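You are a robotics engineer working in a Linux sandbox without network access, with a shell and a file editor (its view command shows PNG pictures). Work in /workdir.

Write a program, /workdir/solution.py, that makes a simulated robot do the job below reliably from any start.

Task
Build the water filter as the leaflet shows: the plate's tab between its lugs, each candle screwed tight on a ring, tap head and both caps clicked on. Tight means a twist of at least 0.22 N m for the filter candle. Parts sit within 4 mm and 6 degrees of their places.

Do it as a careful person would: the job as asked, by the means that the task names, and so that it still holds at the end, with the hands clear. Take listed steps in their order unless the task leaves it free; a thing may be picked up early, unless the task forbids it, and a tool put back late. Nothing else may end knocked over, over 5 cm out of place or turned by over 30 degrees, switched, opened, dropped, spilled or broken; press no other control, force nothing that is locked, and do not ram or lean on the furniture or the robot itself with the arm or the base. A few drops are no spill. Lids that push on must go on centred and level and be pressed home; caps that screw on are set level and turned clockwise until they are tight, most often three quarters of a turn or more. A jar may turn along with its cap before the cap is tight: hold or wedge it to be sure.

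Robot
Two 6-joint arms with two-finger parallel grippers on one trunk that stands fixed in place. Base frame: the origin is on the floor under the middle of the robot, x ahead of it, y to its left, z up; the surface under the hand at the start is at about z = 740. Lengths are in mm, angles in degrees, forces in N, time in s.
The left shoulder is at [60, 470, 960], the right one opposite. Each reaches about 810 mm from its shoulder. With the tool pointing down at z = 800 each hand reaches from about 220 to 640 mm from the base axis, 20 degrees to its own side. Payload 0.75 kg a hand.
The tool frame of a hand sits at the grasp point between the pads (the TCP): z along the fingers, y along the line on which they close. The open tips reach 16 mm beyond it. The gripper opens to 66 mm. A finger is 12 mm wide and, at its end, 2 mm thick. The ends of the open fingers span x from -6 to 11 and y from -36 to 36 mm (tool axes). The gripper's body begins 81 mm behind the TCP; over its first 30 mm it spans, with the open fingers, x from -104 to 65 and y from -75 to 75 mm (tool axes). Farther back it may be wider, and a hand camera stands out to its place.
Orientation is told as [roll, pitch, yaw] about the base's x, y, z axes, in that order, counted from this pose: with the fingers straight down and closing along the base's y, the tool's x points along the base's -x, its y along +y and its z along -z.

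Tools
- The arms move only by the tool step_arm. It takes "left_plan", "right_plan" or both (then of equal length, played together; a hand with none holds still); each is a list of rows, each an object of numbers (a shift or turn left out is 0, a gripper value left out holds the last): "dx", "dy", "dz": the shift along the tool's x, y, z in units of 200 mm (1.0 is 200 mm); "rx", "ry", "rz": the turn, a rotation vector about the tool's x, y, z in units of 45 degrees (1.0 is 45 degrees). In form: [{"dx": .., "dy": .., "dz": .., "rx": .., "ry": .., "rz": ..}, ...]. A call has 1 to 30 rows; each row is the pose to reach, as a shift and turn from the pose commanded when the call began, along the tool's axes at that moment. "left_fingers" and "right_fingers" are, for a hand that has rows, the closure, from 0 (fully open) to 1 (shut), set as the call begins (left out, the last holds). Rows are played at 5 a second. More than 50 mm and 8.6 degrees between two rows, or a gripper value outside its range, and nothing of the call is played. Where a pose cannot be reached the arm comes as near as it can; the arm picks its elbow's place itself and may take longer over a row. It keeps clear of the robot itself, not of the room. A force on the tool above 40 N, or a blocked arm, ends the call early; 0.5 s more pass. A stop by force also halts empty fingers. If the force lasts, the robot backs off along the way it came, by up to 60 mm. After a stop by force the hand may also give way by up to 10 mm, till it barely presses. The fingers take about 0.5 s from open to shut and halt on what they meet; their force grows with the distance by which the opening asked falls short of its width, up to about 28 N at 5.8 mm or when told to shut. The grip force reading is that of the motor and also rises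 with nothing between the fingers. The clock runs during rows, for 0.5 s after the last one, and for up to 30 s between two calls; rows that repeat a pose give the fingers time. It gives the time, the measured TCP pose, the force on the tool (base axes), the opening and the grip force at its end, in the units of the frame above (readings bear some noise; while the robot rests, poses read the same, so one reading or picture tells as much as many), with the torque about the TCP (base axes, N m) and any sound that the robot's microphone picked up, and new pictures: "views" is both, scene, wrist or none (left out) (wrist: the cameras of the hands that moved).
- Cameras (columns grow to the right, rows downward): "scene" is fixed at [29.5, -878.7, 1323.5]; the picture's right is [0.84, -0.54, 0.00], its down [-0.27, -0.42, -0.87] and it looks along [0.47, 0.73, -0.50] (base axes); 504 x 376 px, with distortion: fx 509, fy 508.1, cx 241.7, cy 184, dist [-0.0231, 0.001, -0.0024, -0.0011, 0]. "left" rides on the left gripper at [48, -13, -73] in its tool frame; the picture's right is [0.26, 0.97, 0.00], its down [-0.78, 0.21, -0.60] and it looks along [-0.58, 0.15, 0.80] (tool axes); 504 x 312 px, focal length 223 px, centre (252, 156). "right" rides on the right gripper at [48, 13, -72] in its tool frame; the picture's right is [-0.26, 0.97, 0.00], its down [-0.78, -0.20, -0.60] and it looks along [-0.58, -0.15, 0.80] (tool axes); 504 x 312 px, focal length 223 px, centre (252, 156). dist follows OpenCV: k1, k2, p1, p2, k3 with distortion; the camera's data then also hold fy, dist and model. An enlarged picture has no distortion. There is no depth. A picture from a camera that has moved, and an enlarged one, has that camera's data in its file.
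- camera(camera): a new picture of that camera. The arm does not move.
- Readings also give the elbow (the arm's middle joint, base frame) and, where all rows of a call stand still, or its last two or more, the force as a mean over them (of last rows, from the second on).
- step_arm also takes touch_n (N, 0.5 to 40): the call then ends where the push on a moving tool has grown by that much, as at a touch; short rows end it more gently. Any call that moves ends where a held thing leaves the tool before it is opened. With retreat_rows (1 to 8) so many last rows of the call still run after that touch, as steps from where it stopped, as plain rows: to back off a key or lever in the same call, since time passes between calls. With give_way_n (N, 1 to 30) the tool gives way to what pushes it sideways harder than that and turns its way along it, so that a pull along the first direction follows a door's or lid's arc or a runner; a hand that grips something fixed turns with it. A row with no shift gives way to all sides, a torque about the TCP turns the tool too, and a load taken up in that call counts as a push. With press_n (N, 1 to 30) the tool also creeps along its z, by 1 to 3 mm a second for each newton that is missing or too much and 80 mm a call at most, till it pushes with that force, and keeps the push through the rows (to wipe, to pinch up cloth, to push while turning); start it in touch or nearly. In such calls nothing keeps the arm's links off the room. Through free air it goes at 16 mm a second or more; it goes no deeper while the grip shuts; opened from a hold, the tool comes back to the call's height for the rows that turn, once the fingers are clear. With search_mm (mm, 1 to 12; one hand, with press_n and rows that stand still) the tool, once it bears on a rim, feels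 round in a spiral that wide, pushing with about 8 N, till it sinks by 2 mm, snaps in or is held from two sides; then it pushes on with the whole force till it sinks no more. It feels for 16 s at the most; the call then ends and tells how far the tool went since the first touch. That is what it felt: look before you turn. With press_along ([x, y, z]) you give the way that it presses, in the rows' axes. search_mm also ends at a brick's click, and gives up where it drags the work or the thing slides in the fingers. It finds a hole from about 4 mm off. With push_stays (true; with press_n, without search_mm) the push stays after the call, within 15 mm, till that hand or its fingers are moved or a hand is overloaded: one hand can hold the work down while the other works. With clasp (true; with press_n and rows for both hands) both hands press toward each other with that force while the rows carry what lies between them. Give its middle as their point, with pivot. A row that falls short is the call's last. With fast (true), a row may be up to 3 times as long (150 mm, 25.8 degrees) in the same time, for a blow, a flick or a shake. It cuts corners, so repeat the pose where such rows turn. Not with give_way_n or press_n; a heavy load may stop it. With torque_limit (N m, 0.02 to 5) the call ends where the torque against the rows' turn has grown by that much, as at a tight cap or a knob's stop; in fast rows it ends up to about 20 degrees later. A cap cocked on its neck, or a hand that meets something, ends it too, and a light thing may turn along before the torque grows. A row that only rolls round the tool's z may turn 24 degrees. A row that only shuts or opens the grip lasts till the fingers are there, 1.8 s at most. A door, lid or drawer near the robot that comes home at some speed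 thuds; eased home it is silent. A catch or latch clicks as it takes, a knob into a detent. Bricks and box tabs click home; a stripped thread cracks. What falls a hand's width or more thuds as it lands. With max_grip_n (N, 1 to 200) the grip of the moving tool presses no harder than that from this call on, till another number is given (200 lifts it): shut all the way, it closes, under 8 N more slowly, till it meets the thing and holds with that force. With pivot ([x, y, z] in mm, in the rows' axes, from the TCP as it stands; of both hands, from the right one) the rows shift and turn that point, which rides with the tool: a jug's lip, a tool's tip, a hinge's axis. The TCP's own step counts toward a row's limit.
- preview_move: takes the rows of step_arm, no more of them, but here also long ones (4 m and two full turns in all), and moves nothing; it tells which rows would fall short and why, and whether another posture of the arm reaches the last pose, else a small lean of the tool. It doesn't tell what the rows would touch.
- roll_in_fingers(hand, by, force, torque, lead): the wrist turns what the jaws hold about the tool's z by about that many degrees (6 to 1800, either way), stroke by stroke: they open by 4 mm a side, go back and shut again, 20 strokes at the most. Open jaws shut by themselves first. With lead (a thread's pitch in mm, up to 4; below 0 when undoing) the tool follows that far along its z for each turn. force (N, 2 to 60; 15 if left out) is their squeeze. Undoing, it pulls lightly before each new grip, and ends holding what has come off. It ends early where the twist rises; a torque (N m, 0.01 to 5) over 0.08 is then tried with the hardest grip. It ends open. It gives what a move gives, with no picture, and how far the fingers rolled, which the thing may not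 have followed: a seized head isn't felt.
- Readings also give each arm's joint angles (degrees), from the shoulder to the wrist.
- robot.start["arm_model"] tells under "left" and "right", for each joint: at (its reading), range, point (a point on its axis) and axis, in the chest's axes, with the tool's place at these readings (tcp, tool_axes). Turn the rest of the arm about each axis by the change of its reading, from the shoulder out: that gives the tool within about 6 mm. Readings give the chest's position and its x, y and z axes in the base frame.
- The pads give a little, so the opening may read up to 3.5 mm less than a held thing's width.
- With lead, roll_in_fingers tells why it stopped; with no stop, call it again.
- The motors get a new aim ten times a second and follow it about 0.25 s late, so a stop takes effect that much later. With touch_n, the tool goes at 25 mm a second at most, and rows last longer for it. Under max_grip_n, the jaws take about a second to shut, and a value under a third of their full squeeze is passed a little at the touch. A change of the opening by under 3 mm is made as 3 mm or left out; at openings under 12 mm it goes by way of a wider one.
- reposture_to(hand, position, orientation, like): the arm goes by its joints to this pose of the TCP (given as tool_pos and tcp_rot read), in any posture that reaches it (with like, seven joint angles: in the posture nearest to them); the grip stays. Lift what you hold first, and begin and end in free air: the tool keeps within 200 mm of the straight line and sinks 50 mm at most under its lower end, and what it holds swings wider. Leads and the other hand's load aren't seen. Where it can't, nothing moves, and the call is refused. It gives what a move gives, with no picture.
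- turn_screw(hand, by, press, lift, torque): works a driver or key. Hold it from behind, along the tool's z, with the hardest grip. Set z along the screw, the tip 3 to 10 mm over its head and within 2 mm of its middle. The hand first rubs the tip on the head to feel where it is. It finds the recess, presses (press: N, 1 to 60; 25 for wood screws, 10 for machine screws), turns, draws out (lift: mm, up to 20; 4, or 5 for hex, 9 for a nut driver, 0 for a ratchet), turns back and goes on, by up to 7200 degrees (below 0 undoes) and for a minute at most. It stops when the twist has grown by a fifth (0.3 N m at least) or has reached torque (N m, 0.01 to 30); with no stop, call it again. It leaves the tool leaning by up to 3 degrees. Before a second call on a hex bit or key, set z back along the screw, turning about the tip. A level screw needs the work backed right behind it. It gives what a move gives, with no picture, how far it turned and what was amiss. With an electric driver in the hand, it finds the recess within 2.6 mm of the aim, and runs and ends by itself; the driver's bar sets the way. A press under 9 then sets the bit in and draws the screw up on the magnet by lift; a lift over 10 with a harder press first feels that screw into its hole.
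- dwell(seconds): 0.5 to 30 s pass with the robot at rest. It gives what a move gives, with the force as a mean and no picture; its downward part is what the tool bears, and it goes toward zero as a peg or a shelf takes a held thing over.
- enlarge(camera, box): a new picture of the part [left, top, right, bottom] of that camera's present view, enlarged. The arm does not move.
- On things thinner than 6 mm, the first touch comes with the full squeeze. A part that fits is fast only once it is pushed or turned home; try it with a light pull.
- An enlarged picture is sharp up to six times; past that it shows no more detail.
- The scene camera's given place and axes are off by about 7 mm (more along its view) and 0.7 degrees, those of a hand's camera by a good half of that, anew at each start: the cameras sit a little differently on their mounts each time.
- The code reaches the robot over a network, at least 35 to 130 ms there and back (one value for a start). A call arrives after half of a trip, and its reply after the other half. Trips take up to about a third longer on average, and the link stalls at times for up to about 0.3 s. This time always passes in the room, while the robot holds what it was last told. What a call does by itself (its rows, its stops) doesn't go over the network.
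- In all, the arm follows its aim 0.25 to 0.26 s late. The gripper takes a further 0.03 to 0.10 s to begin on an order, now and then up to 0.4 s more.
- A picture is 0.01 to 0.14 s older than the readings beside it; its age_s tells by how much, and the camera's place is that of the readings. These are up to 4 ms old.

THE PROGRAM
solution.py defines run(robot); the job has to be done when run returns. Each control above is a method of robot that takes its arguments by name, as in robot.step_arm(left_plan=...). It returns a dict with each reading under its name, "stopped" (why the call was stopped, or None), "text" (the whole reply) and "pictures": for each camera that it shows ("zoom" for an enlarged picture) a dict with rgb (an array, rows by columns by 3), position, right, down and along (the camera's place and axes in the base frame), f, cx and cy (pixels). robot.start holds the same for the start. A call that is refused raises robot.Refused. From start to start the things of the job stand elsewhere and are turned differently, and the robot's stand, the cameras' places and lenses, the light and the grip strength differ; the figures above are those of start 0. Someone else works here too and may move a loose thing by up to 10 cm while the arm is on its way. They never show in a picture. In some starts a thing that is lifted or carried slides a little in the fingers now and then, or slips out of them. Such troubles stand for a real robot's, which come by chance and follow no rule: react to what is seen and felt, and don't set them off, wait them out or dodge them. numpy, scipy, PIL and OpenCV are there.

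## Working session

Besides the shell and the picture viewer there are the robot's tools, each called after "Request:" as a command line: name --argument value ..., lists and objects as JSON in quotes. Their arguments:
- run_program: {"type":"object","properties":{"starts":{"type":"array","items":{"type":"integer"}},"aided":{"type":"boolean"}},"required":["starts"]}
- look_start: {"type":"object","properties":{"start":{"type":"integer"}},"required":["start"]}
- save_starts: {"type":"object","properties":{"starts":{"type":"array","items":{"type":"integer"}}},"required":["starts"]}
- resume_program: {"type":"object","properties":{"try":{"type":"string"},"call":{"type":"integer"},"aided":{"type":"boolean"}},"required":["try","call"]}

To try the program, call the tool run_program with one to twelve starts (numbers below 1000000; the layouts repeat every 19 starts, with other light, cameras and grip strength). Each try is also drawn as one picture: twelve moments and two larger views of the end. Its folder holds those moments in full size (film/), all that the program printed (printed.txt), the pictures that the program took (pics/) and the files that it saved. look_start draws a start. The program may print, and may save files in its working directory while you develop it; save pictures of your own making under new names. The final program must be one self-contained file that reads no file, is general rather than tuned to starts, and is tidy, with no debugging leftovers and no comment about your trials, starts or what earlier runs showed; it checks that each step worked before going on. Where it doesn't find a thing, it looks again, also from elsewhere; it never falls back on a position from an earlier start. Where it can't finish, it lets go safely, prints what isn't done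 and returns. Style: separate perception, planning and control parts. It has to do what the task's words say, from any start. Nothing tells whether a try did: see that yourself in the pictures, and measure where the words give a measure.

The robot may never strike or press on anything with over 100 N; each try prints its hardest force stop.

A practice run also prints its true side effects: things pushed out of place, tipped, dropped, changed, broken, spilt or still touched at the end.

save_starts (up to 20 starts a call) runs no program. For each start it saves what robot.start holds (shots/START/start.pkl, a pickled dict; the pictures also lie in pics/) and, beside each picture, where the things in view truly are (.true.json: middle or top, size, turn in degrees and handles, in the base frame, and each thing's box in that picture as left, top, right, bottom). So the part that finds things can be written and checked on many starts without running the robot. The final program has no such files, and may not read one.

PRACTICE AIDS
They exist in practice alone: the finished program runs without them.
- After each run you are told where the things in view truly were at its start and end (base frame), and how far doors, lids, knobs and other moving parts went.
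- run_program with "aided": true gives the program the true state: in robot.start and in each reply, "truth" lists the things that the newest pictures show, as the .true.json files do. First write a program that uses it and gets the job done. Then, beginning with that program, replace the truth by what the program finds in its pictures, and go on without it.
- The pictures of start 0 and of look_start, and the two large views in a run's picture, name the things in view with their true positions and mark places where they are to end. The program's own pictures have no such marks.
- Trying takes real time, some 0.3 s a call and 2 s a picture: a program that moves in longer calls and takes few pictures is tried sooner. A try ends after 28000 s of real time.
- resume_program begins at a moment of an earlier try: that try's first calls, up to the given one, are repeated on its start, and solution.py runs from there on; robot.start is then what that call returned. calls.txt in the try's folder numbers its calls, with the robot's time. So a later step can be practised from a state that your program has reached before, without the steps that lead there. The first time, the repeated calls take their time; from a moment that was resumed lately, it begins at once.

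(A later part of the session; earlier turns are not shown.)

```bash
cd /workdir/src2; cat move.py work.py
```

```text
from watch import *

# =============================================================================
# Control: moving about and looking
# =============================================================================

# Sides, tilts and rolls of the looks at the tank that bring out an arm's errors.
CALIBRATION_LOOKS = [(0, 10, 0), (-30, 20, 70), (30, 30, -70), (20, 10, 130), (-20, 10, -130)]
TWO_SIDES = [(-20.0, 10.0, 50.0), (20.0, 10.0, -50.0)]
TABLE_MIDDLE, TABLE_HALF = vec(500.0, 0.0, BOARD_TOP), (260.0, 620.0)


class Scout:
    """The two arms as they move about and look. Only one moves at a time, while the other is parked."""

    def __init__(self, robot):
        self.left, self.right = Arm(robot, "left"), Arm(robot, "right")
        self.arms, self.room = (self.right, self.left), Room()
        self.watcher, self.parked = Watcher(self.room, self.arms), set()

    def _go(self, arm, q):
        if q is None:
            raise Setback(f"a pose is beyond the {arm.side} arm's reach")
        arm.fix_aim()
        arm.follow(route(self.room, arm, q), learn=arm.held is None)

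    def park(self, arm):
        if arm not in self.parked:
            self._go(arm, posture(arm, pose([310.0, arm.linkage.shoulder[1] * 0.9, 1110.0], tool_axes(0.0))))
            self.parked.add(arm)

    def travel(self, arm, q):
        self.park(self.left if arm is self.right else self.right)
        self.parked.discard(arm)
        self._go(arm, q)

    def look(self, arm, point, distance, wish=(0.0, 10.0, 0.0)):
        if arm.held is None and arm.opening < FULL_OPENING - 3.0:
            arm.open()
        self.travel(arm, find_look(self.room, arm, point, distance, wish))

    def arm_for(self, point):
        """The arm that is best placed to look at a point."""
        return min(self.arms, key=lambda arm: span(arm, point) + 60.0 * (arm in self.parked) + 300.0 * (arm.held is not None))

    # ----- calibrating

    def spot_tank(self, arm):
        """Finds the tank and its turn with an arm that is not calibrated yet."""
        tank = self.room.the("tank")
        for x, y in ((450.0, 0.0), (560.0, -150.0), (560.0, 150.0)):
            self.look(arm, vec(x, y, 800.0), 480.0, (0.0, 20.0, 0.0))
            sweep = Sweep([arm.photograph()], self.room.ground)
            for _, T in sweep.candidates(tank.shape, turns_of(pose(), 90.0), TABLE_MIDDLE, (240.0, 360.0), 2):
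                near_side = unit((arm.linkage.shoulder - place_of(T)) * [1.0, 1.0, 0.0]) * 50.0
                self.look(arm, apply(T, tank.shape.centre) + near_side, 380.0)
                fit = self.watcher.sight_tank(arm, turns_of(T, 90.0), 50.0)
                if fit is not None:
                    return tank.expect(slid(pose(UP * BOARD_TOP), fit.pose), STANDING)
        raise Setback("the tank is not to be seen")

    def calibrate(self, arm):
        """Looks at the tank from several sides, and at last from the first again to be sure that it kept still."""
        tank, calibration = self.room.the("tank"), self.watcher.calibration
        if not tank.stay.sightings:
            self.spot_tank(arm)
        postures = [find_look(self.room, arm, apply(tank.pose, [30.0, 0.0, 120.0]), 330.0, wish) for wish in CALIBRATION_LOOKS]
        for k, q in enumerate(postures + postures[:1]):
            self.travel(arm, q)
            fit = self.watcher.sight_tank(arm, [tank.pose], 45.0 if k < 2 else 25.0)
            if fit is None or k > 2 and norm(apply(fit.pose, tank.shape.centre) - tank.centre) > (4.0 if k > 4 else 15.0):
                calibration.forget(arm)
                tank.renew()
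                raise Setback("the tank has moved")
            calibration.add(arm, tank.stay, fit)

    # ----- searching

    def sweep(self, points, distance=350.0):
        """Looks down on each of some points."""
        views = []
        for arm in sorted(self.arms, key=lambda arm: arm in self.parked):
            for point in [point for point in points if (point[1] > 0.0) == (arm is self.left)]:
                try:
                    self.look(arm, point, distance, (0.0, 0.0, 0.0))
                    views.append(arm.photograph())
                except Setback:
                    self.back_off(arm)
        return views

    def identify(self, part, guesses):
        """Looks at a part from two sides where a search has proposed it; tells whether it is there."""
        centre = apply(guesses[0], part.shape.centre)
        arm, distance = self.arm_for(centre), max(260.0, 2.4 * part.shape.size)
        seen = 0
        for wish in TWO_SIDES + [(0.0, 0.0, 0.0)]:
            if seen < 2:
                self.look(arm, centre, distance, wish)
                seen += self.watcher.measure(arm, part, 8.0, 10.0) if seen else self.watcher.identify(arm, part, guesses)
        if seen == 2:
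            part.lost = False
            self.take_rest(part)
        return seen == 2

    def take_rest(self, part):
        """Trusts the level of the board or the table more than the pictures for a part that stands on it."""
        foot = place_of(part.pose)
        ground = float(self.room.ground(foot))
        if part.lean < 3.0 and abs(foot[2] - ground) < 3.5:
            part.rests_like(pose(UP * ground), STANDING)
            self.watcher.calibration.solve()

    def search_stack(self, views, middle, half):
        """Looks for the tank with all that has been fitted to it, as one thing."""
        room, tank = self.room, self.room.the("tank")
        whole = Part("tank", tank.pose, joined([(part.shape, inverse(tank.pose) @ part.pose) for part in room.stack()]))
        for guesses in Sweep(views, room.ground).proposals("tank", whole.shape, middle, half, 2, False):
            if self.identify(whole, guesses) and whole.lean < 8.0:
                room.move_stack(tank.pose, whole.pose, [tank])
                tank.expect(whole.stay.expected, whole.stay.spread)
                tank.stay.pose = whole.pose
                for part in room.stack():
                    part.lost = False
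                return

    def search(self, views, middle, half, thorough):
        """Looks for the lost parts within a rectangle of the table, first in some views and then from close by."""
        room = self.room
        if room.the("tank").lost:
            self.search_stack(views, middle, half)
        sweep = Sweep(views, room.ground)
        for shape, T in room.things():
            sweep.explain(shape, T)
        for kind in dict.fromkeys(INVENTORY[1:]):
            lost = [part for part in room.of_kind(kind) if part.lost and not part.seat]
            for guesses in sweep.proposals(kind, SHAPES[kind], middle, half, len(lost) + 2, thorough) if lost else ():
                if self.identify(lost[0], guesses):
                    sweep.explain(lost[0].shape, lost.pop(0).pose)
                if not lost:
                    break

    def table_points(self, ys):
        rows = (330.0, 470.0, 610.0)
        return [vec(x, y, BOARD_TOP) for k, y in enumerate(ys) for x in (rows if k % 2 else rows[::-1])]

    def survey(self):
        """Finds the board and the parts on it."""
        room = self.room
        views = self.sweep(self.table_points((110.0, 280.0, 450.0, -450.0, -280.0, -110.0)))
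        room.board = Sweep(views, room.ground).board(place_of(room.the("tank").pose))
        self.search(views, place_of(room.board), BOARD_HALF + [40.0, 110.0], False)
        self.find_lost()
        room.holders = [(HOLDERS[part.kind][0], part.stay) for part in room.parts if part.kind in HOLDERS]

    def find_lost(self):
        """Looks round the place where a lost part was last, and failing that all over the table."""
        for part in self.room.parts:
            if part.lost and not part.seat and part.centre[:2].any():
                middle = vec(*part.centre[:2], BOARD_TOP)
                self.search(self.sweep(middle + circle(90.0, count=4)), middle, (170.0, 170.0), True)
        if any(part.lost for part in self.room.parts):
            views = self.sweep(self.table_points((90.0, 260.0, 430.0, 580.0, -760.0, -600.0, -430.0, -260.0, -90.0)), 320.0)
            self.search(views, TABLE_MIDDLE - [0.0, 100.0, 0.0], (260.0, 760.0), True)
        for part in self.room.parts:
            if part.lost:
                raise Setback(f"the {part.kind} is not to be found")

    def back_off(self, arm):
        """Draws the hand back from whatever it is close to: along the fingers if it is empty, else upwards."""
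        if free_gap(self.room, arm, arm.joints) < 15.0 or not arm.aim_known:
            away = -axis_of(arm.tool) if arm.held is None else UP
            with contextlib.suppress(Setback):
                arm.glide(shifted(arm.tool, away * 35.0), step=10.0)
from watch import *

# =============================================================================
# Control: taking, carrying and fitting parts
# =============================================================================

GRIP = {"ring": 6.0}
PITCH, THREAD, STROKE = 2.0, 1080.0, 240.0
TIGHT = 0.42  # N m as read; the wrist's friction and the reading's noise come on top of the 0.22 that are asked for


def aligned(arm, goal, any_turn):
    """The tool pose near the present one that has the held part at the goal pose."""
    held = (arm.tool @ arm.in_hand)[:3, :3]
    R = rot_between(held[:, 2], axis_of(goal)) @ held if any_turn else goal[:3, :3]
    return pose(place_of(goal), R) @ inverse(arm.in_hand)


def height_over(arm, T, axis):
    return float((place_of(arm.tool) - place_of(T)) @ axis)


class Worker:
    """The two arms at work. The right one builds; the left one brings what the right cannot reach."""

    def __init__(self, robot):
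        self.left, self.right = Arm(robot, "left"), Arm(robot, "right")
        self.arms, self.room = (self.left, self.right), Room()
        self.watcher, self.parked = Watcher(self.room, self.arms), set()

    # ----- moving about

    def _go(self, arm, q):
        if q is None:
            raise Setback(f"a pose is beyond the {arm.side} arm's reach")
        arm.fix_aim()
        arm.follow(route(self.room, arm, q), learn=arm.held is None)

    def park(self, arm):
        if arm not in self.parked:
            self._go(arm, posture(arm, pose([330.0, arm.linkage.shoulder[1] * 0.92, 1090.0], tool_axes(0.0))))
            self.parked.add(arm)

    def travel(self, arm, q):
        self.park(self.left if arm is self.right else self.right)
        self.parked.discard(arm)
        self._go(arm, q)

    def look_at(self, arm, part, wish=(0.0, 10.0, 0.0)):
        self.travel(arm, find_look(self.room, arm, part.centre, max(140.0, 2.0 * part.shape.size), wish))

    # ----- taking and leaving

    def approach(self, arm, part, grasp):
        """Goes to just before a grasp and measures the part from there."""
        expected = part.pose
        for distance in (2.0 * part.shape.size - 30.0, 75.0, 50.0):
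            tool = expected @ grasp.pose
            q = posture(arm, shifted(tool, -axis_of(tool) * np.clip(distance, 50.0, 130.0)))
            if q is not None and free_gap(self.room, arm, q, FULL_OPENING) > 6.0:
                break
        if arm.opening < FULL_OPENING - 3.0:
            arm.open()
        self.travel(arm, q)
        part.renew()
        if not self.watcher.measure(arm, part, 20.0):
            part.lost = True
            raise Setback(f"the {part.kind} is not where it was")
        change = difference(part.pose, expected)
        if norm(change[:3]) > 12.0 or norm(change[3:]) > 12.0:
            raise Setback(f"the {part.kind} has moved")

    def close_on(self, arm, part, grasp):
        tool = part.pose @ grasp.pose
        near = shifted(tool, -axis_of(tool) * 50.0)
        arm.glide(near)
        arm.settle(near, 1.5, 2)
        if grasp.opening < FULL_OPENING - 3.0:
            arm.open(grasp.opening)
        arm.glide(tool, step=8.0)
        arm.settle(tool, 0.8, 2)
        arm.shut(GRIP.get(part.kind, 200))
        arm.held, arm.grasp, arm.in_hand = part, grasp, inverse(arm.tool) @ part.pose
        arm.bare_trim = arm.trim.copy()
        self.check_grip(arm)

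    def check_grip(self, arm):
        width = arm.grasp.width
        if not max(0.7 * width - 3.0, 0.8) < arm.opening < width + 8.0:
            raise Setback(f"the {arm.held.kind} is not between the fingers")

    def pick(self, arm, part, grasp, rise=45.0):
        self.approach(arm, part, grasp)
        self.close_on(arm, part, grasp)
        lifted = shifted(arm.tool, UP * rise)
        arm.glide(lifted, step=8.0)
        self.check_grip(arm)
        arm.trim += np.clip(arm.linkage.inverse(lifted) - arm.joints, -1.5, 1.5)
        if not self.watcher.measure_in_hand(arm):
            raise Setback(f"the {part.kind} does not show between the fingers")

    def hold_over(self, arm, goal):
        """Carries the held part to high above its goal."""
        grasp = Grasp(object(), inverse(arm.in_hand), arm.grasp.width)
        way = goal.way(self.room, arm, arm.held, grasp)
        if way is None:
            raise Setback(f"the {arm.held.kind} cannot be brought to its place as it is held")
        self.travel(arm, arm.linkage.inverse(shifted(way[1], UP * goal.rise)))
        self.check_grip(arm)
        self.watcher.measure_in_hand(arm)

    def lower(self, arm, T, axis, beyond=7.0):
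        """Goes down the axis, past pose T if need be, till the tool is held up; returns its height over T then."""
        aim = height = height_over(arm, T, axis)
        free = max(arm.force @ axis, 0.0)
        while height - aim < (2.5 if arm.force @ axis > free + 9.0 else 5.0):
            if height < -beyond:
                raise Setback(f"nothing is under the {arm.held.kind}")
            aim -= 2.5
            arm.glide(shifted(T, axis * aim))
            height = height_over(arm, T, axis)
        return height

    def let_go(self, arm):
        """Opens the fingers with no push on the part, and draws them back."""
        arm.trim, arm.weight = arm.bare_trim, 0.0
        arm.follow([arm.joints])
        arm.open(arm.grasp.opening)
        arm.held.expect(arm.tool @ arm.in_hand, LOOSE)
        arm.held = None
        arm.glide(shifted(arm.tool, -axis_of(arm.tool) * 50.0), step=10.0)

    def set_down(self, arm, goal):
        part = arm.held
        self.hold_over(arm, goal)
        tool = aligned(arm, goal.pose, goal.any_turn)
        arm.glide(shifted(tool, UP * 6.0), step=8.0)
        self.lower(arm, tool, UP)
        rest = slid(goal.pose, arm.tool @ arm.in_hand) if part.kind in KEYED else tool @ arm.in_hand
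        self.let_go(arm)
        part.expect(rest, STANDING if angle_between(axis_of(rest), UP) < 1.0 else LOOSE)

    # ----- fitting

    def check_carrier(self, arm, carrier):
        """Makes sure that the carrier still stands where it was measured, unless the held part hides it."""
        before = carrier.centre
        if self.watcher.share_seen(arm, carrier, arm.tool) > 0.15:
            if not self.watcher.measure(arm, carrier, 8.0, 2.0) or norm(carrier.centre - before) > 6.0:
                self.room.the("tank").lost = True
                raise Setback("the filter has moved")

    def insert(self, arm, seat):
        """Lets the held part down into its seat; returns the tool's pose for a part that is home, and the seat's axis."""
        any_turn = seat.kind not in KEYED
        self.hold_over(arm, seat_goal(self.room, seat))
        self.check_carrier(arm, self.room.the(seat.carrier))
        goal = self.room.seat_pose(seat)
        axis = axis_of(goal)
        arm.glide(shifted(aligned(arm, goal, any_turn), axis * seat.rise))
        arm.glide(shifted(aligned(arm, goal, any_turn), axis * (seat.entry + 12.0)), step=10.0)
        self.watcher.measure_in_hand(arm)
        tool = aligned(arm, goal, any_turn)
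        arm.settle(shifted(tool, axis * (seat.entry + 8.0)), 0.5)
        arm.glide(shifted(tool, axis * (seat.entry + 4.0)))
        arm.settle(shifted(tool, axis * (seat.entry + 3.0)), 0.7, 2)
        arm.sounds.clear()
        self.lower(arm, tool, axis)
        return tool, axis

    def press(self, arm, axis):
        """Pushes harder and harder along the axis till a click is heard."""
        start, correction = arm.tool, np.zeros(6)
        for force in np.arange(9.0, 45.0, 3.0):
            if arm.clicked or arm.force @ axis > 33.0:
                break
            drift = difference(start, arm.tool)
            depth = drift[:3] @ axis
            correction += 0.5 * np.r_[drift[:3] - depth * axis, drift[3:]]
            arm.glide(shifted(nudged(start, correction, place_of(start)), -axis * (depth + 1.0)), push=-axis * force)
        return arm.clicked

    def regrip(self, arm, T):
        """Opens the fingers round the held part, winds the wrist back and takes hold again at about pose T."""
        arm.open(arm.grasp.width + 10.0)
        arm.fix_aim()
        q = arm.linkage.inverse(T)
        q[5] = -arm.linkage.mirror * STROKE / 2
        arm.follow(joint_line(arm.joints, q))
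        arm.settle(arm.linkage.forward(q), 0.8, 2)
        arm.shut()
        self.check_grip(arm)

    def tighten(self, arm, axis):
        """Turns on in small steps; tells whether the twist reached that of a tight candle."""
        twists = []
        for _ in range(16):
            arm.roll(0.8 if twists and twists[-1] > 0.2 else 1.5)
            twists.append(arm.moment @ axis)
            if len(twists) > 1 and min(twists[-2:]) > TIGHT - 0.08 and twists[-1] > TIGHT:
                return True
        return False

    def screw(self, arm, home, axis):
        """Screws the held candle down to its home pose, stroke by stroke and slowly at the end, till it is tight."""
        foot = place_of(home @ arm.in_hand)
        centred = pose(foot + axis * ((place_of(home) - foot) @ axis), rot_between(axis_of(home), -axis) @ home[:3, :3])
        left = THREAD
        while left > -THREAD / 2:
            if arm.linkage.mirror * arm.joints[5] > STROKE / 2 - 45.0:
                self.regrip(arm, shifted(centred, axis * max(left, 0.0) / 360.0 * PITCH))
            start, ending = arm.joints[5], left < 60.0
            if arm.aim_known:
                arm.follow([arm.joints], push=-axis * (12.0 if ending else 7.0))
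            room_to_turn = STROKE / 2 + 30.0 - arm.linkage.mirror * start
            stopped = arm.roll(min(room_to_turn, 58.0 if ending else left - 30.0), 2.0 if ending else 8.3, torque_limit=0.22)
            left -= max(abs(arm.joints[5] - start), 20.0)
            print('   stroke', bool(stopped), '%.0f' % left, arm.moment, arm.force, '%.1f' % height_over(arm, home, axis), arm.sounds)
            if (stopped or arm.moment @ axis > 0.25) and self.tighten(arm, axis):
                arm.open(arm.grasp.width + 10.0)
                arm.fix_aim()
                return
        raise Setback("the candle does not get tight")

    def inspect(self, arm, part, seat):
        """Measures a part and its carrier from two sides; returns the part's pose relative to its seat, or None."""
        carrier = self.room.the(seat.carrier)
        carrier.renew()
        if arm.opening < FULL_OPENING - 3.0:
            arm.open()
        seen = 0
        for wish in ((-20.0, 10.0, 50.0), (20.0, 10.0, -50.0)):
            self.look_at(arm, part, wish)
            seen += self.watcher.measure(arm, part, 8.0, 8.0)
            self.watcher.measure(arm, carrier, 8.0, 8.0)
        return inverse(self.room.seat_pose(seat)) @ part.pose if seen else None
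```

```bash
cd /workdir/src2; cat exp1.py exp2.py harness.py dev.py; cat ../harness_solution.py ../mont.py; ls; cat t_haul.py
```

```text
from work import *
from dev import *
import watch, t_haul
# ---- dev logging
_best=watch.best_fit; N=[0]
def logged(shape,guesses,view,slack,spread,pivot=None):
    f=_best(shape,guesses,view,slack,spread,pivot); N[0]+=1; kind=[k for k,v in SHAPES.items() if v is shape][0]
    cv2.imwrite(f'm{N[0]:03d}{kind[:4].strip()}.png',draw(view,[(shape,f.pose)]))
    print(f'  m{N[0]} {"hand " if pivot is not None else ""}{kind} {f.score:.2f}/{f.share:.2f} d',difference(f.pose,guesses[0]))
    return f
watch.best_fit=logged
_glide=Arm.glide
def glide(self,T,step=25.,**o):
    h=self.tool[2,3]; _glide(self,T,step,**o); d=difference(self.tool,T)
    if abs(T[2,3]-h)<9 and ('push' in o or self.force[2]>9): print('    g z %.1f miss'%self.tool[2,3],d,'F',self.force,('push %.0f'%norm(o['push'])) if 'push' in o else '')
Arm.glide=glide
_roll=Arm.roll
def roll(self,a,*r,**o):
    r=_roll(self,a,*r,**o)
    if a<5: print('     roll %.1f M %.2f'%(self.joints[5],self.moment[2]),self.force,r or '')
    return r
Arm.roll=roll
class Exp(Worker):
    def __init__(s,robot):
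        super().__init__(robot); s.robot=robot; t_haul.seed(s.room,robot.start['truth'])
    def calibrate(s):
        room=s.room; tank=room.the('tank')
        for arm in (s.right,s.left):
            for wish,dist in (((0,10,0),330),((-30,20,70),300),((30,30,-70),300),((20,10,130),330),((-20,10,-130),330)):
                s.travel(arm,find_look(room,arm,apply(tank.pose,[30,0,120]),dist,wish))
                view=s.watcher.view_of(arm,tank,tank.pose,40); fit=watch.best_fit(tank.shape,[tank.pose],view,40,[30,30,30,5,5,8]); s.watcher.calibration.add(arm,tank.stay,fit)
            for p in room.parts:
                if p.kind in ('plate','candle','dust cap','barrel','lid') and (span(arm,p.centre)<span(s.left if arm is s.right else s.right,p.centre)):
                    for wish in ((0,0,40),(0,30,-40)):
                        s.look_at(arm,p,wish); view=s.watcher.view_of(arm,p,p.pose,20); fit=watch.best_fit(p.shape,[p.pose],view,20,[20,20,8,3,3,8]); s.watcher.calibration.add(arm,p.stay,fit)
            print(arm.errors)
        d=tank.pose@inverse(tank.stay.expected)
        for p in room.parts+[room.board]:
            if not p.stay.sightings: p.stay.pose=slid(p.pose,d@p.pose)
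    def push_on(s,arm,path,**o):
        for _ in range(4):
            try: return arm.follow(path,**o)
            except Setback as e:
                print('   ',e); arm.fix_aim(); k=int(np.argmin([np.abs(q-arm.joints).max() for q in path])); path=path[min(k+1,len(path)-1):]
        raise Setback('stuck')
    def move_tank(s):
        room,arm=s.room,s.right; tank=room.the('tank')
        grasp,dragged,legs,goal=plan_haul(room,arm,tank,building_sites(room,arm,tank))
        s.approach(arm,tank,grasp); s.close_on(arm,tank,grasp)
        s.push_on(arm,arm.line(dragged@grasp.pose,8)); arm.weight=8.4
        for leg in legs:
            leg=[q.copy() for q in leg]
            if np.ptp([q[1] for q in leg])<.01 and abs(leg[0][1]-arm.joints[1])<2:
                for q in leg: q[1]=arm.joints[1]
            s.push_on(arm,leg)
        s.push_on(arm,arm.line(shifted(goal@grasp.pose,UP*10),5)); arm.weight=0.; s.push_on(arm,arm.line(goal@grasp.pose,4))
        s.let_go(arm); arm.open(); tank.expect(goal,STANDING+[0,0,.4,.1,.1,0])
        for wish in ((0,0,0),(20,10,80),(-20,10,-80)):
            s.look_at(arm,tank,wish); s.watcher.measure(arm,tank,25,8)
        print(show(tank.pose),arm.errors)
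    def fetch(s,seat):
        room=s.room
        for _ in range(4):
            goal=seat_goal(room,seat); part=min([p for p in room.of_kind(seat.kind) if p.seat is None],key=lambda p:span(s.right,p.centre))
            tr=next_transfer(room,s.arms,s.right,part,goal); print('transfer',tr.arm.side,'%.1f'%tr.cost,tr.grasp.family,tr.goal is goal)
            s.pick(tr.arm,part,tr.grasp)
            if tr.goal is goal: return part
            s.set_down(tr.arm,tr.goal)
    def install(s,seat):
        arm=s.right; part=s.fetch(seat); tool,axis=s.insert(arm,seat)
        if seat.clicks: print('click',s.press(arm,axis),arm.sounds)
        print('left',height_over(arm,tool,axis))
        if seat.kind=='candle': s.screw(arm,tool,axis)
        s.finish(part,seat)
    def finish(s,part,seat):
        arm=s.right; s.let_go(arm); part.expect(slid(s.room.seat_pose(seat),part.pose),LOOSE); rel=s.inspect(arm,part,seat); print('SEATED',seat.kind,show(rel)); part.seat=seat
        part.stay.expected=slid(s.room.seat_pose(seat),part.pose); part.stay.spread=STANDING+[0,0,.4,.1,.1,0]; s.watcher.calibration.solve()
        t=s.robot.camera(camera='right')['truth']; print('  truth',[(NAMES[x['name']],x['centre'],x['foot_top_z'],x['tilt'],x['yaw']) for x in t if NAMES.get(x['name']) in (part.kind,seat.carrier) and x['centre'][1]<-550])
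    def steps(s):
        return [s.calibrate,s.move_tank]+[lambda seat=seat:s.install(seat) for seat in LEAFLET]+[lambda:None]
from exp1 import *
from find import *
import exp1
FOG=Shape(boxes=[("",(230,-800,700),(1000,800,955))])
_obs=Room.obstacles
Room.obstacles=lambda self,without=():_obs(self,without)+([(FOG,pose())] if self.board is None else [])
class Keep:
    def __init__(s,r): s.r=r
    def __getattr__(s,k): return getattr(s.r,k)
    def camera(s,**k): r=s.r.camera(**k); s.last_truth=r.get('truth'); return r
class Sv(Worker):
    def __init__(s,robot): robot=Keep(robot); super().__init__(robot); s.robot=robot
    def go(s):
        room=s.room; shots=[]; tank=None
        def snap(arm):
            v=arm.photograph(); shots.append(dict(side=arm.side,joints=arm.joints,opening=arm.opening,view=v,truth=s.robot.last_truth)); return v
        for arm in (s.right,s.left):
            sgn=np.sign(arm.linkage.shoulder[1])
            if tank is None:
                s.travel(arm,find_look(room,arm,vec(450,0,800),480,(0,20,0)))
                found=candidates([Evidence(snap(arm))],SHAPES['tank'],turns_of(pose(),90),room.ground,(300,-350),(800,350),3); print([(round(c,2),show(T)) for c,T in found])
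                tank=Part('tank',found[0][1],STANDING); room.parts.append(tank)
                s.travel(arm,find_look(room,arm,tank.centre+unit((arm.linkage.shoulder-tank.centre)*[1,1,0])*50,380,(0,10,0)))
                view=s.watcher.view_of(arm,tank,tank.pose,70); sp=[30,30,30,5,5,8]
                fit=watch.best_fit(tank.shape,turns_of(tank.pose,90),view,40,sp)
                fs=[fit_shape(tank.shape,T,view,sp) for T in turns_of(fit.pose,12)]; print(np.array([(f.score,colour_match(tank.shape,f.pose,view)) for f in fs]).T*10)
                fit=watch.best_fit(tank.shape,turns_of(fit.pose,12),view,4,sp); tank.renew(fit.pose); print(show(fit.pose),show(true_pose(s.robot.start['truth'][0])))
            for wish,dist in (((0,10,0),330),((-30,20,70),300),((30,30,-70),300),((20,10,130),330),((-20,10,-130),330)):
                s.travel(arm,find_look(room,arm,apply(tank.pose,[30,0,120]),dist,wish))
                view=s.watcher.view_of(arm,tank,tank.pose,40); fit=watch.best_fit(tank.shape,[tank.pose],view,40,[30,30,30,5,5,8]); s.watcher.calibration.add(arm,tank.stay,fit)
                snap(arm)
            for x,y,wish in ((330,110,(0,0,0)),(470,110,(0,0,0)),(610,130,(0,10,0)),(610,290,(0,10,0)),(470,280,(0,0,0)),(330,280,(0,0,0)),(330,450,(0,0,0)),(470,450,(0,0,0)),(610,450,(0,10,0))):
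                s.travel(arm,find_look(room,arm,vec(x,sgn*y,760),350,wish)); snap(arm)
            print(arm.errors)
        for d in shots:
            arm=getattr(s,d['side']); arm.placed(d['view'],arm.linkage.forward(d['joints'])); d['view'].smooth=None
        pickle.dump(dict(shots=shots,tank=tank.pose,truth0=s.robot.start['truth']),open('survey.pkl','wb'))
"""Development only: counts calls, keeps checkpoints, resumes."""
import pickle, os, io
class Counting:
    def __init__(s,robot,n=0): s._r=robot; s.start=robot.start; s.Refused=robot.Refused; s.n=n
    def __getattr__(s,k):
        f=getattr(s._r,k)
        def g(*a,**kw):
            s.n+=1; r=f(*a,**kw)
            if k not in ('camera','enlarge'):
                with open('replies.txt','a') as o: o.write(f"#{s.n} {k} { {a:(len(b) if a.endswith('plan') else b) for a,b in kw.items()} }\n"+r['text']+'\n')
            return r
        return g
def dump(job,path):
    import parts, shapes
    names={id(v):k for k,v in parts.SHAPES.items()}
    class P(pickle.Pickler):
        def persistent_id(s,o): return 'robot' if isinstance(o,Counting) else names.get(id(o))
    with open(path,'wb') as f: P(f).dump(job)
def load(path,robot):
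    import parts
    class U(pickle.Unpickler):
        def persistent_load(s,k): return robot if k=='robot' else parts.SHAPES[k]
    return U(open(path,'rb')).load()

def spy(Arm):
    old=Arm.play
    def play(self,commands,**o):
        before=self.joints.copy(); known=self.aim_known
        r=old(self,commands,**o)
        with open('moves.pkl','ab') as f: pickle.dump(dict(n=self.robot.n,side=self.side,before=before,cmd=commands[-1],prev=commands[-2] if len(commands)>1 else None,q=self.joints,F=self.force,M=self.moment,held=self.held and self.held.kind,stopped=r,known=known),f)
        return r
    Arm.play=play
import sys; sys.path[:0]=['/workdir','/workdir/src2']
import pickle, time, json
from parts import *
from mont import mont
np.set_printoptions(precision=1,suppress=True,linewidth=200)
NAMES={'filter tank':'tank','candle plate':'plate','sealing ring':'ring','filter barrel':'barrel','filter lid':'lid','strainer cup':'strainer','filter candle':'candle','dust cap':'dust cap','tap head':'tap head','vent cap':'vent cap','black work board':'board'}
HEIGHT={'tank':193,'plate':57,'ring':5,'barrel':135,'lid':29,'strainer':42,'candle':103,'dust cap':16,'tap head':28,'vent cap':18,'board':28}
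def true_pose(t):
    n=NAMES[t['name']]; R=rot_z(t['yaw']-90); c=np.array(t['centre'])
    if n=='board': return pose([c[0],c[1],752],rot_z(t['yaw']+90))
    off={'tank':38.5,'plate':9}.get(n,0)
    p=c-R[:,0]*off; p[2]=t['foot_top_z'][0]
    return pose(p,R)
def draw(view,items,scale=1):
    im=cv2.resize(view.rgb[...,::-1].copy(),None,fx=scale,fy=scale,interpolation=cv2.INTER_CUBIC if scale>=1 else cv2.INTER_AREA)
    h=cv2.resize(view.hidden,None,fx=scale,fy=scale,interpolation=cv2.INTER_NEAREST)
    cv2.drawContours(im,cv2.findContours(h,cv2.RETR_LIST,cv2.CHAIN_APPROX_NONE)[0],-1,(255,0,255),1)
    for shape,T in items:
        e=Edges(shape,T,view)
        if len(e.points)<3: continue
        px,n,off,st=e.responses(T,3); w=(st*np.exp(-.5*(off/.9)**2)).max(1)
        for p,ww in zip(px*scale,w):
            cv2.circle(im,(int((p[0]-.5)*16),int((p[1]-.5)*16)),14,(0,255,0) if ww>.4 else (0,0,255),-1,cv2.LINE_AA,4)
    return im
def show(T): return f"[{T[0,3]:.1f} {T[1,3]:.1f} {T[2,3]:.1f} lean {angle_between(T[:3,2],UP):.1f} yaw {yaw_of(T):.1f}]"
import sys,glob; sys.path[:0]=['/workdir/src2','/workdir']
from exp1 import *
import harness
RESUME=('030_start13',10); LAST=15
harness.spy(Arm)
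def run(robot):
    robot=harness.Counting(robot); first=0
    if RESUME:
        f=glob.glob('/workdir/runs/%s/ck%02d_*.pkl'%RESUME)[0]; job=harness.load(f,robot); first=RESUME[1]; robot.n=int(f[:-4].split('_')[-1])
    else: job=Exp(robot)
    for k,step in enumerate(job.steps()):
        if k<first: continue
        harness.dump(job,f'ck{k:02d}_{robot.n}.pkl'); print('== step',k,'call',robot.n,'t',time.process_time()//1)
        if k>=LAST: break
        step()
_run=run
def run(robot):
    import contextlib,traceback
    with open('log.txt','w') as f, contextlib.redirect_stdout(f):
        try: _run(robot)
        except Exception: traceback.print_exc(file=f)
import sys, cv2, numpy as np
def mont(files,out='/tmp/a.png',cols=3,scale=1):
    ims=[cv2.imread(f) if isinstance(f,str) else f for f in files]
    H=max(i.shape[0] for i in ims); W=max(i.shape[1] for i in ims)
    rows=(len(ims)+cols-1)//cols
    o=np.zeros((rows*H,cols*W,3),np.uint8)
    for k,i in enumerate(ims):
        i=i.copy()
        if isinstance(files[k],str): cv2.putText(i,files[k].split('/')[-1][:-4],(3,12),0,0.45,(0,255,255),1)
        o[k//cols*H:k//cols*H+i.shape[0],k%cols*W:k%cols*W+i.shape[1]]=i
    if scale!=1: o=cv2.resize(o,None,fx=scale,fy=scale,interpolation=cv2.INTER_AREA if scale<1 else cv2.INTER_CUBIC)
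    cv2.imwrite(out,o)
if __name__=='__main__':
    mont(sys.argv[3:],cols=int(sys.argv[1]),scale=float(sys.argv[2]))
__pycache__
arm.py
calib.py
dev.py
exp1.py
exp2.py
find.py
fing.py
geom.py
harness.py
haul.py
kin.py
move.py
parts.py
plan.py
room.py
shapes.py
watch.py
work.pycat: t_haul.py: No such file or directory
```

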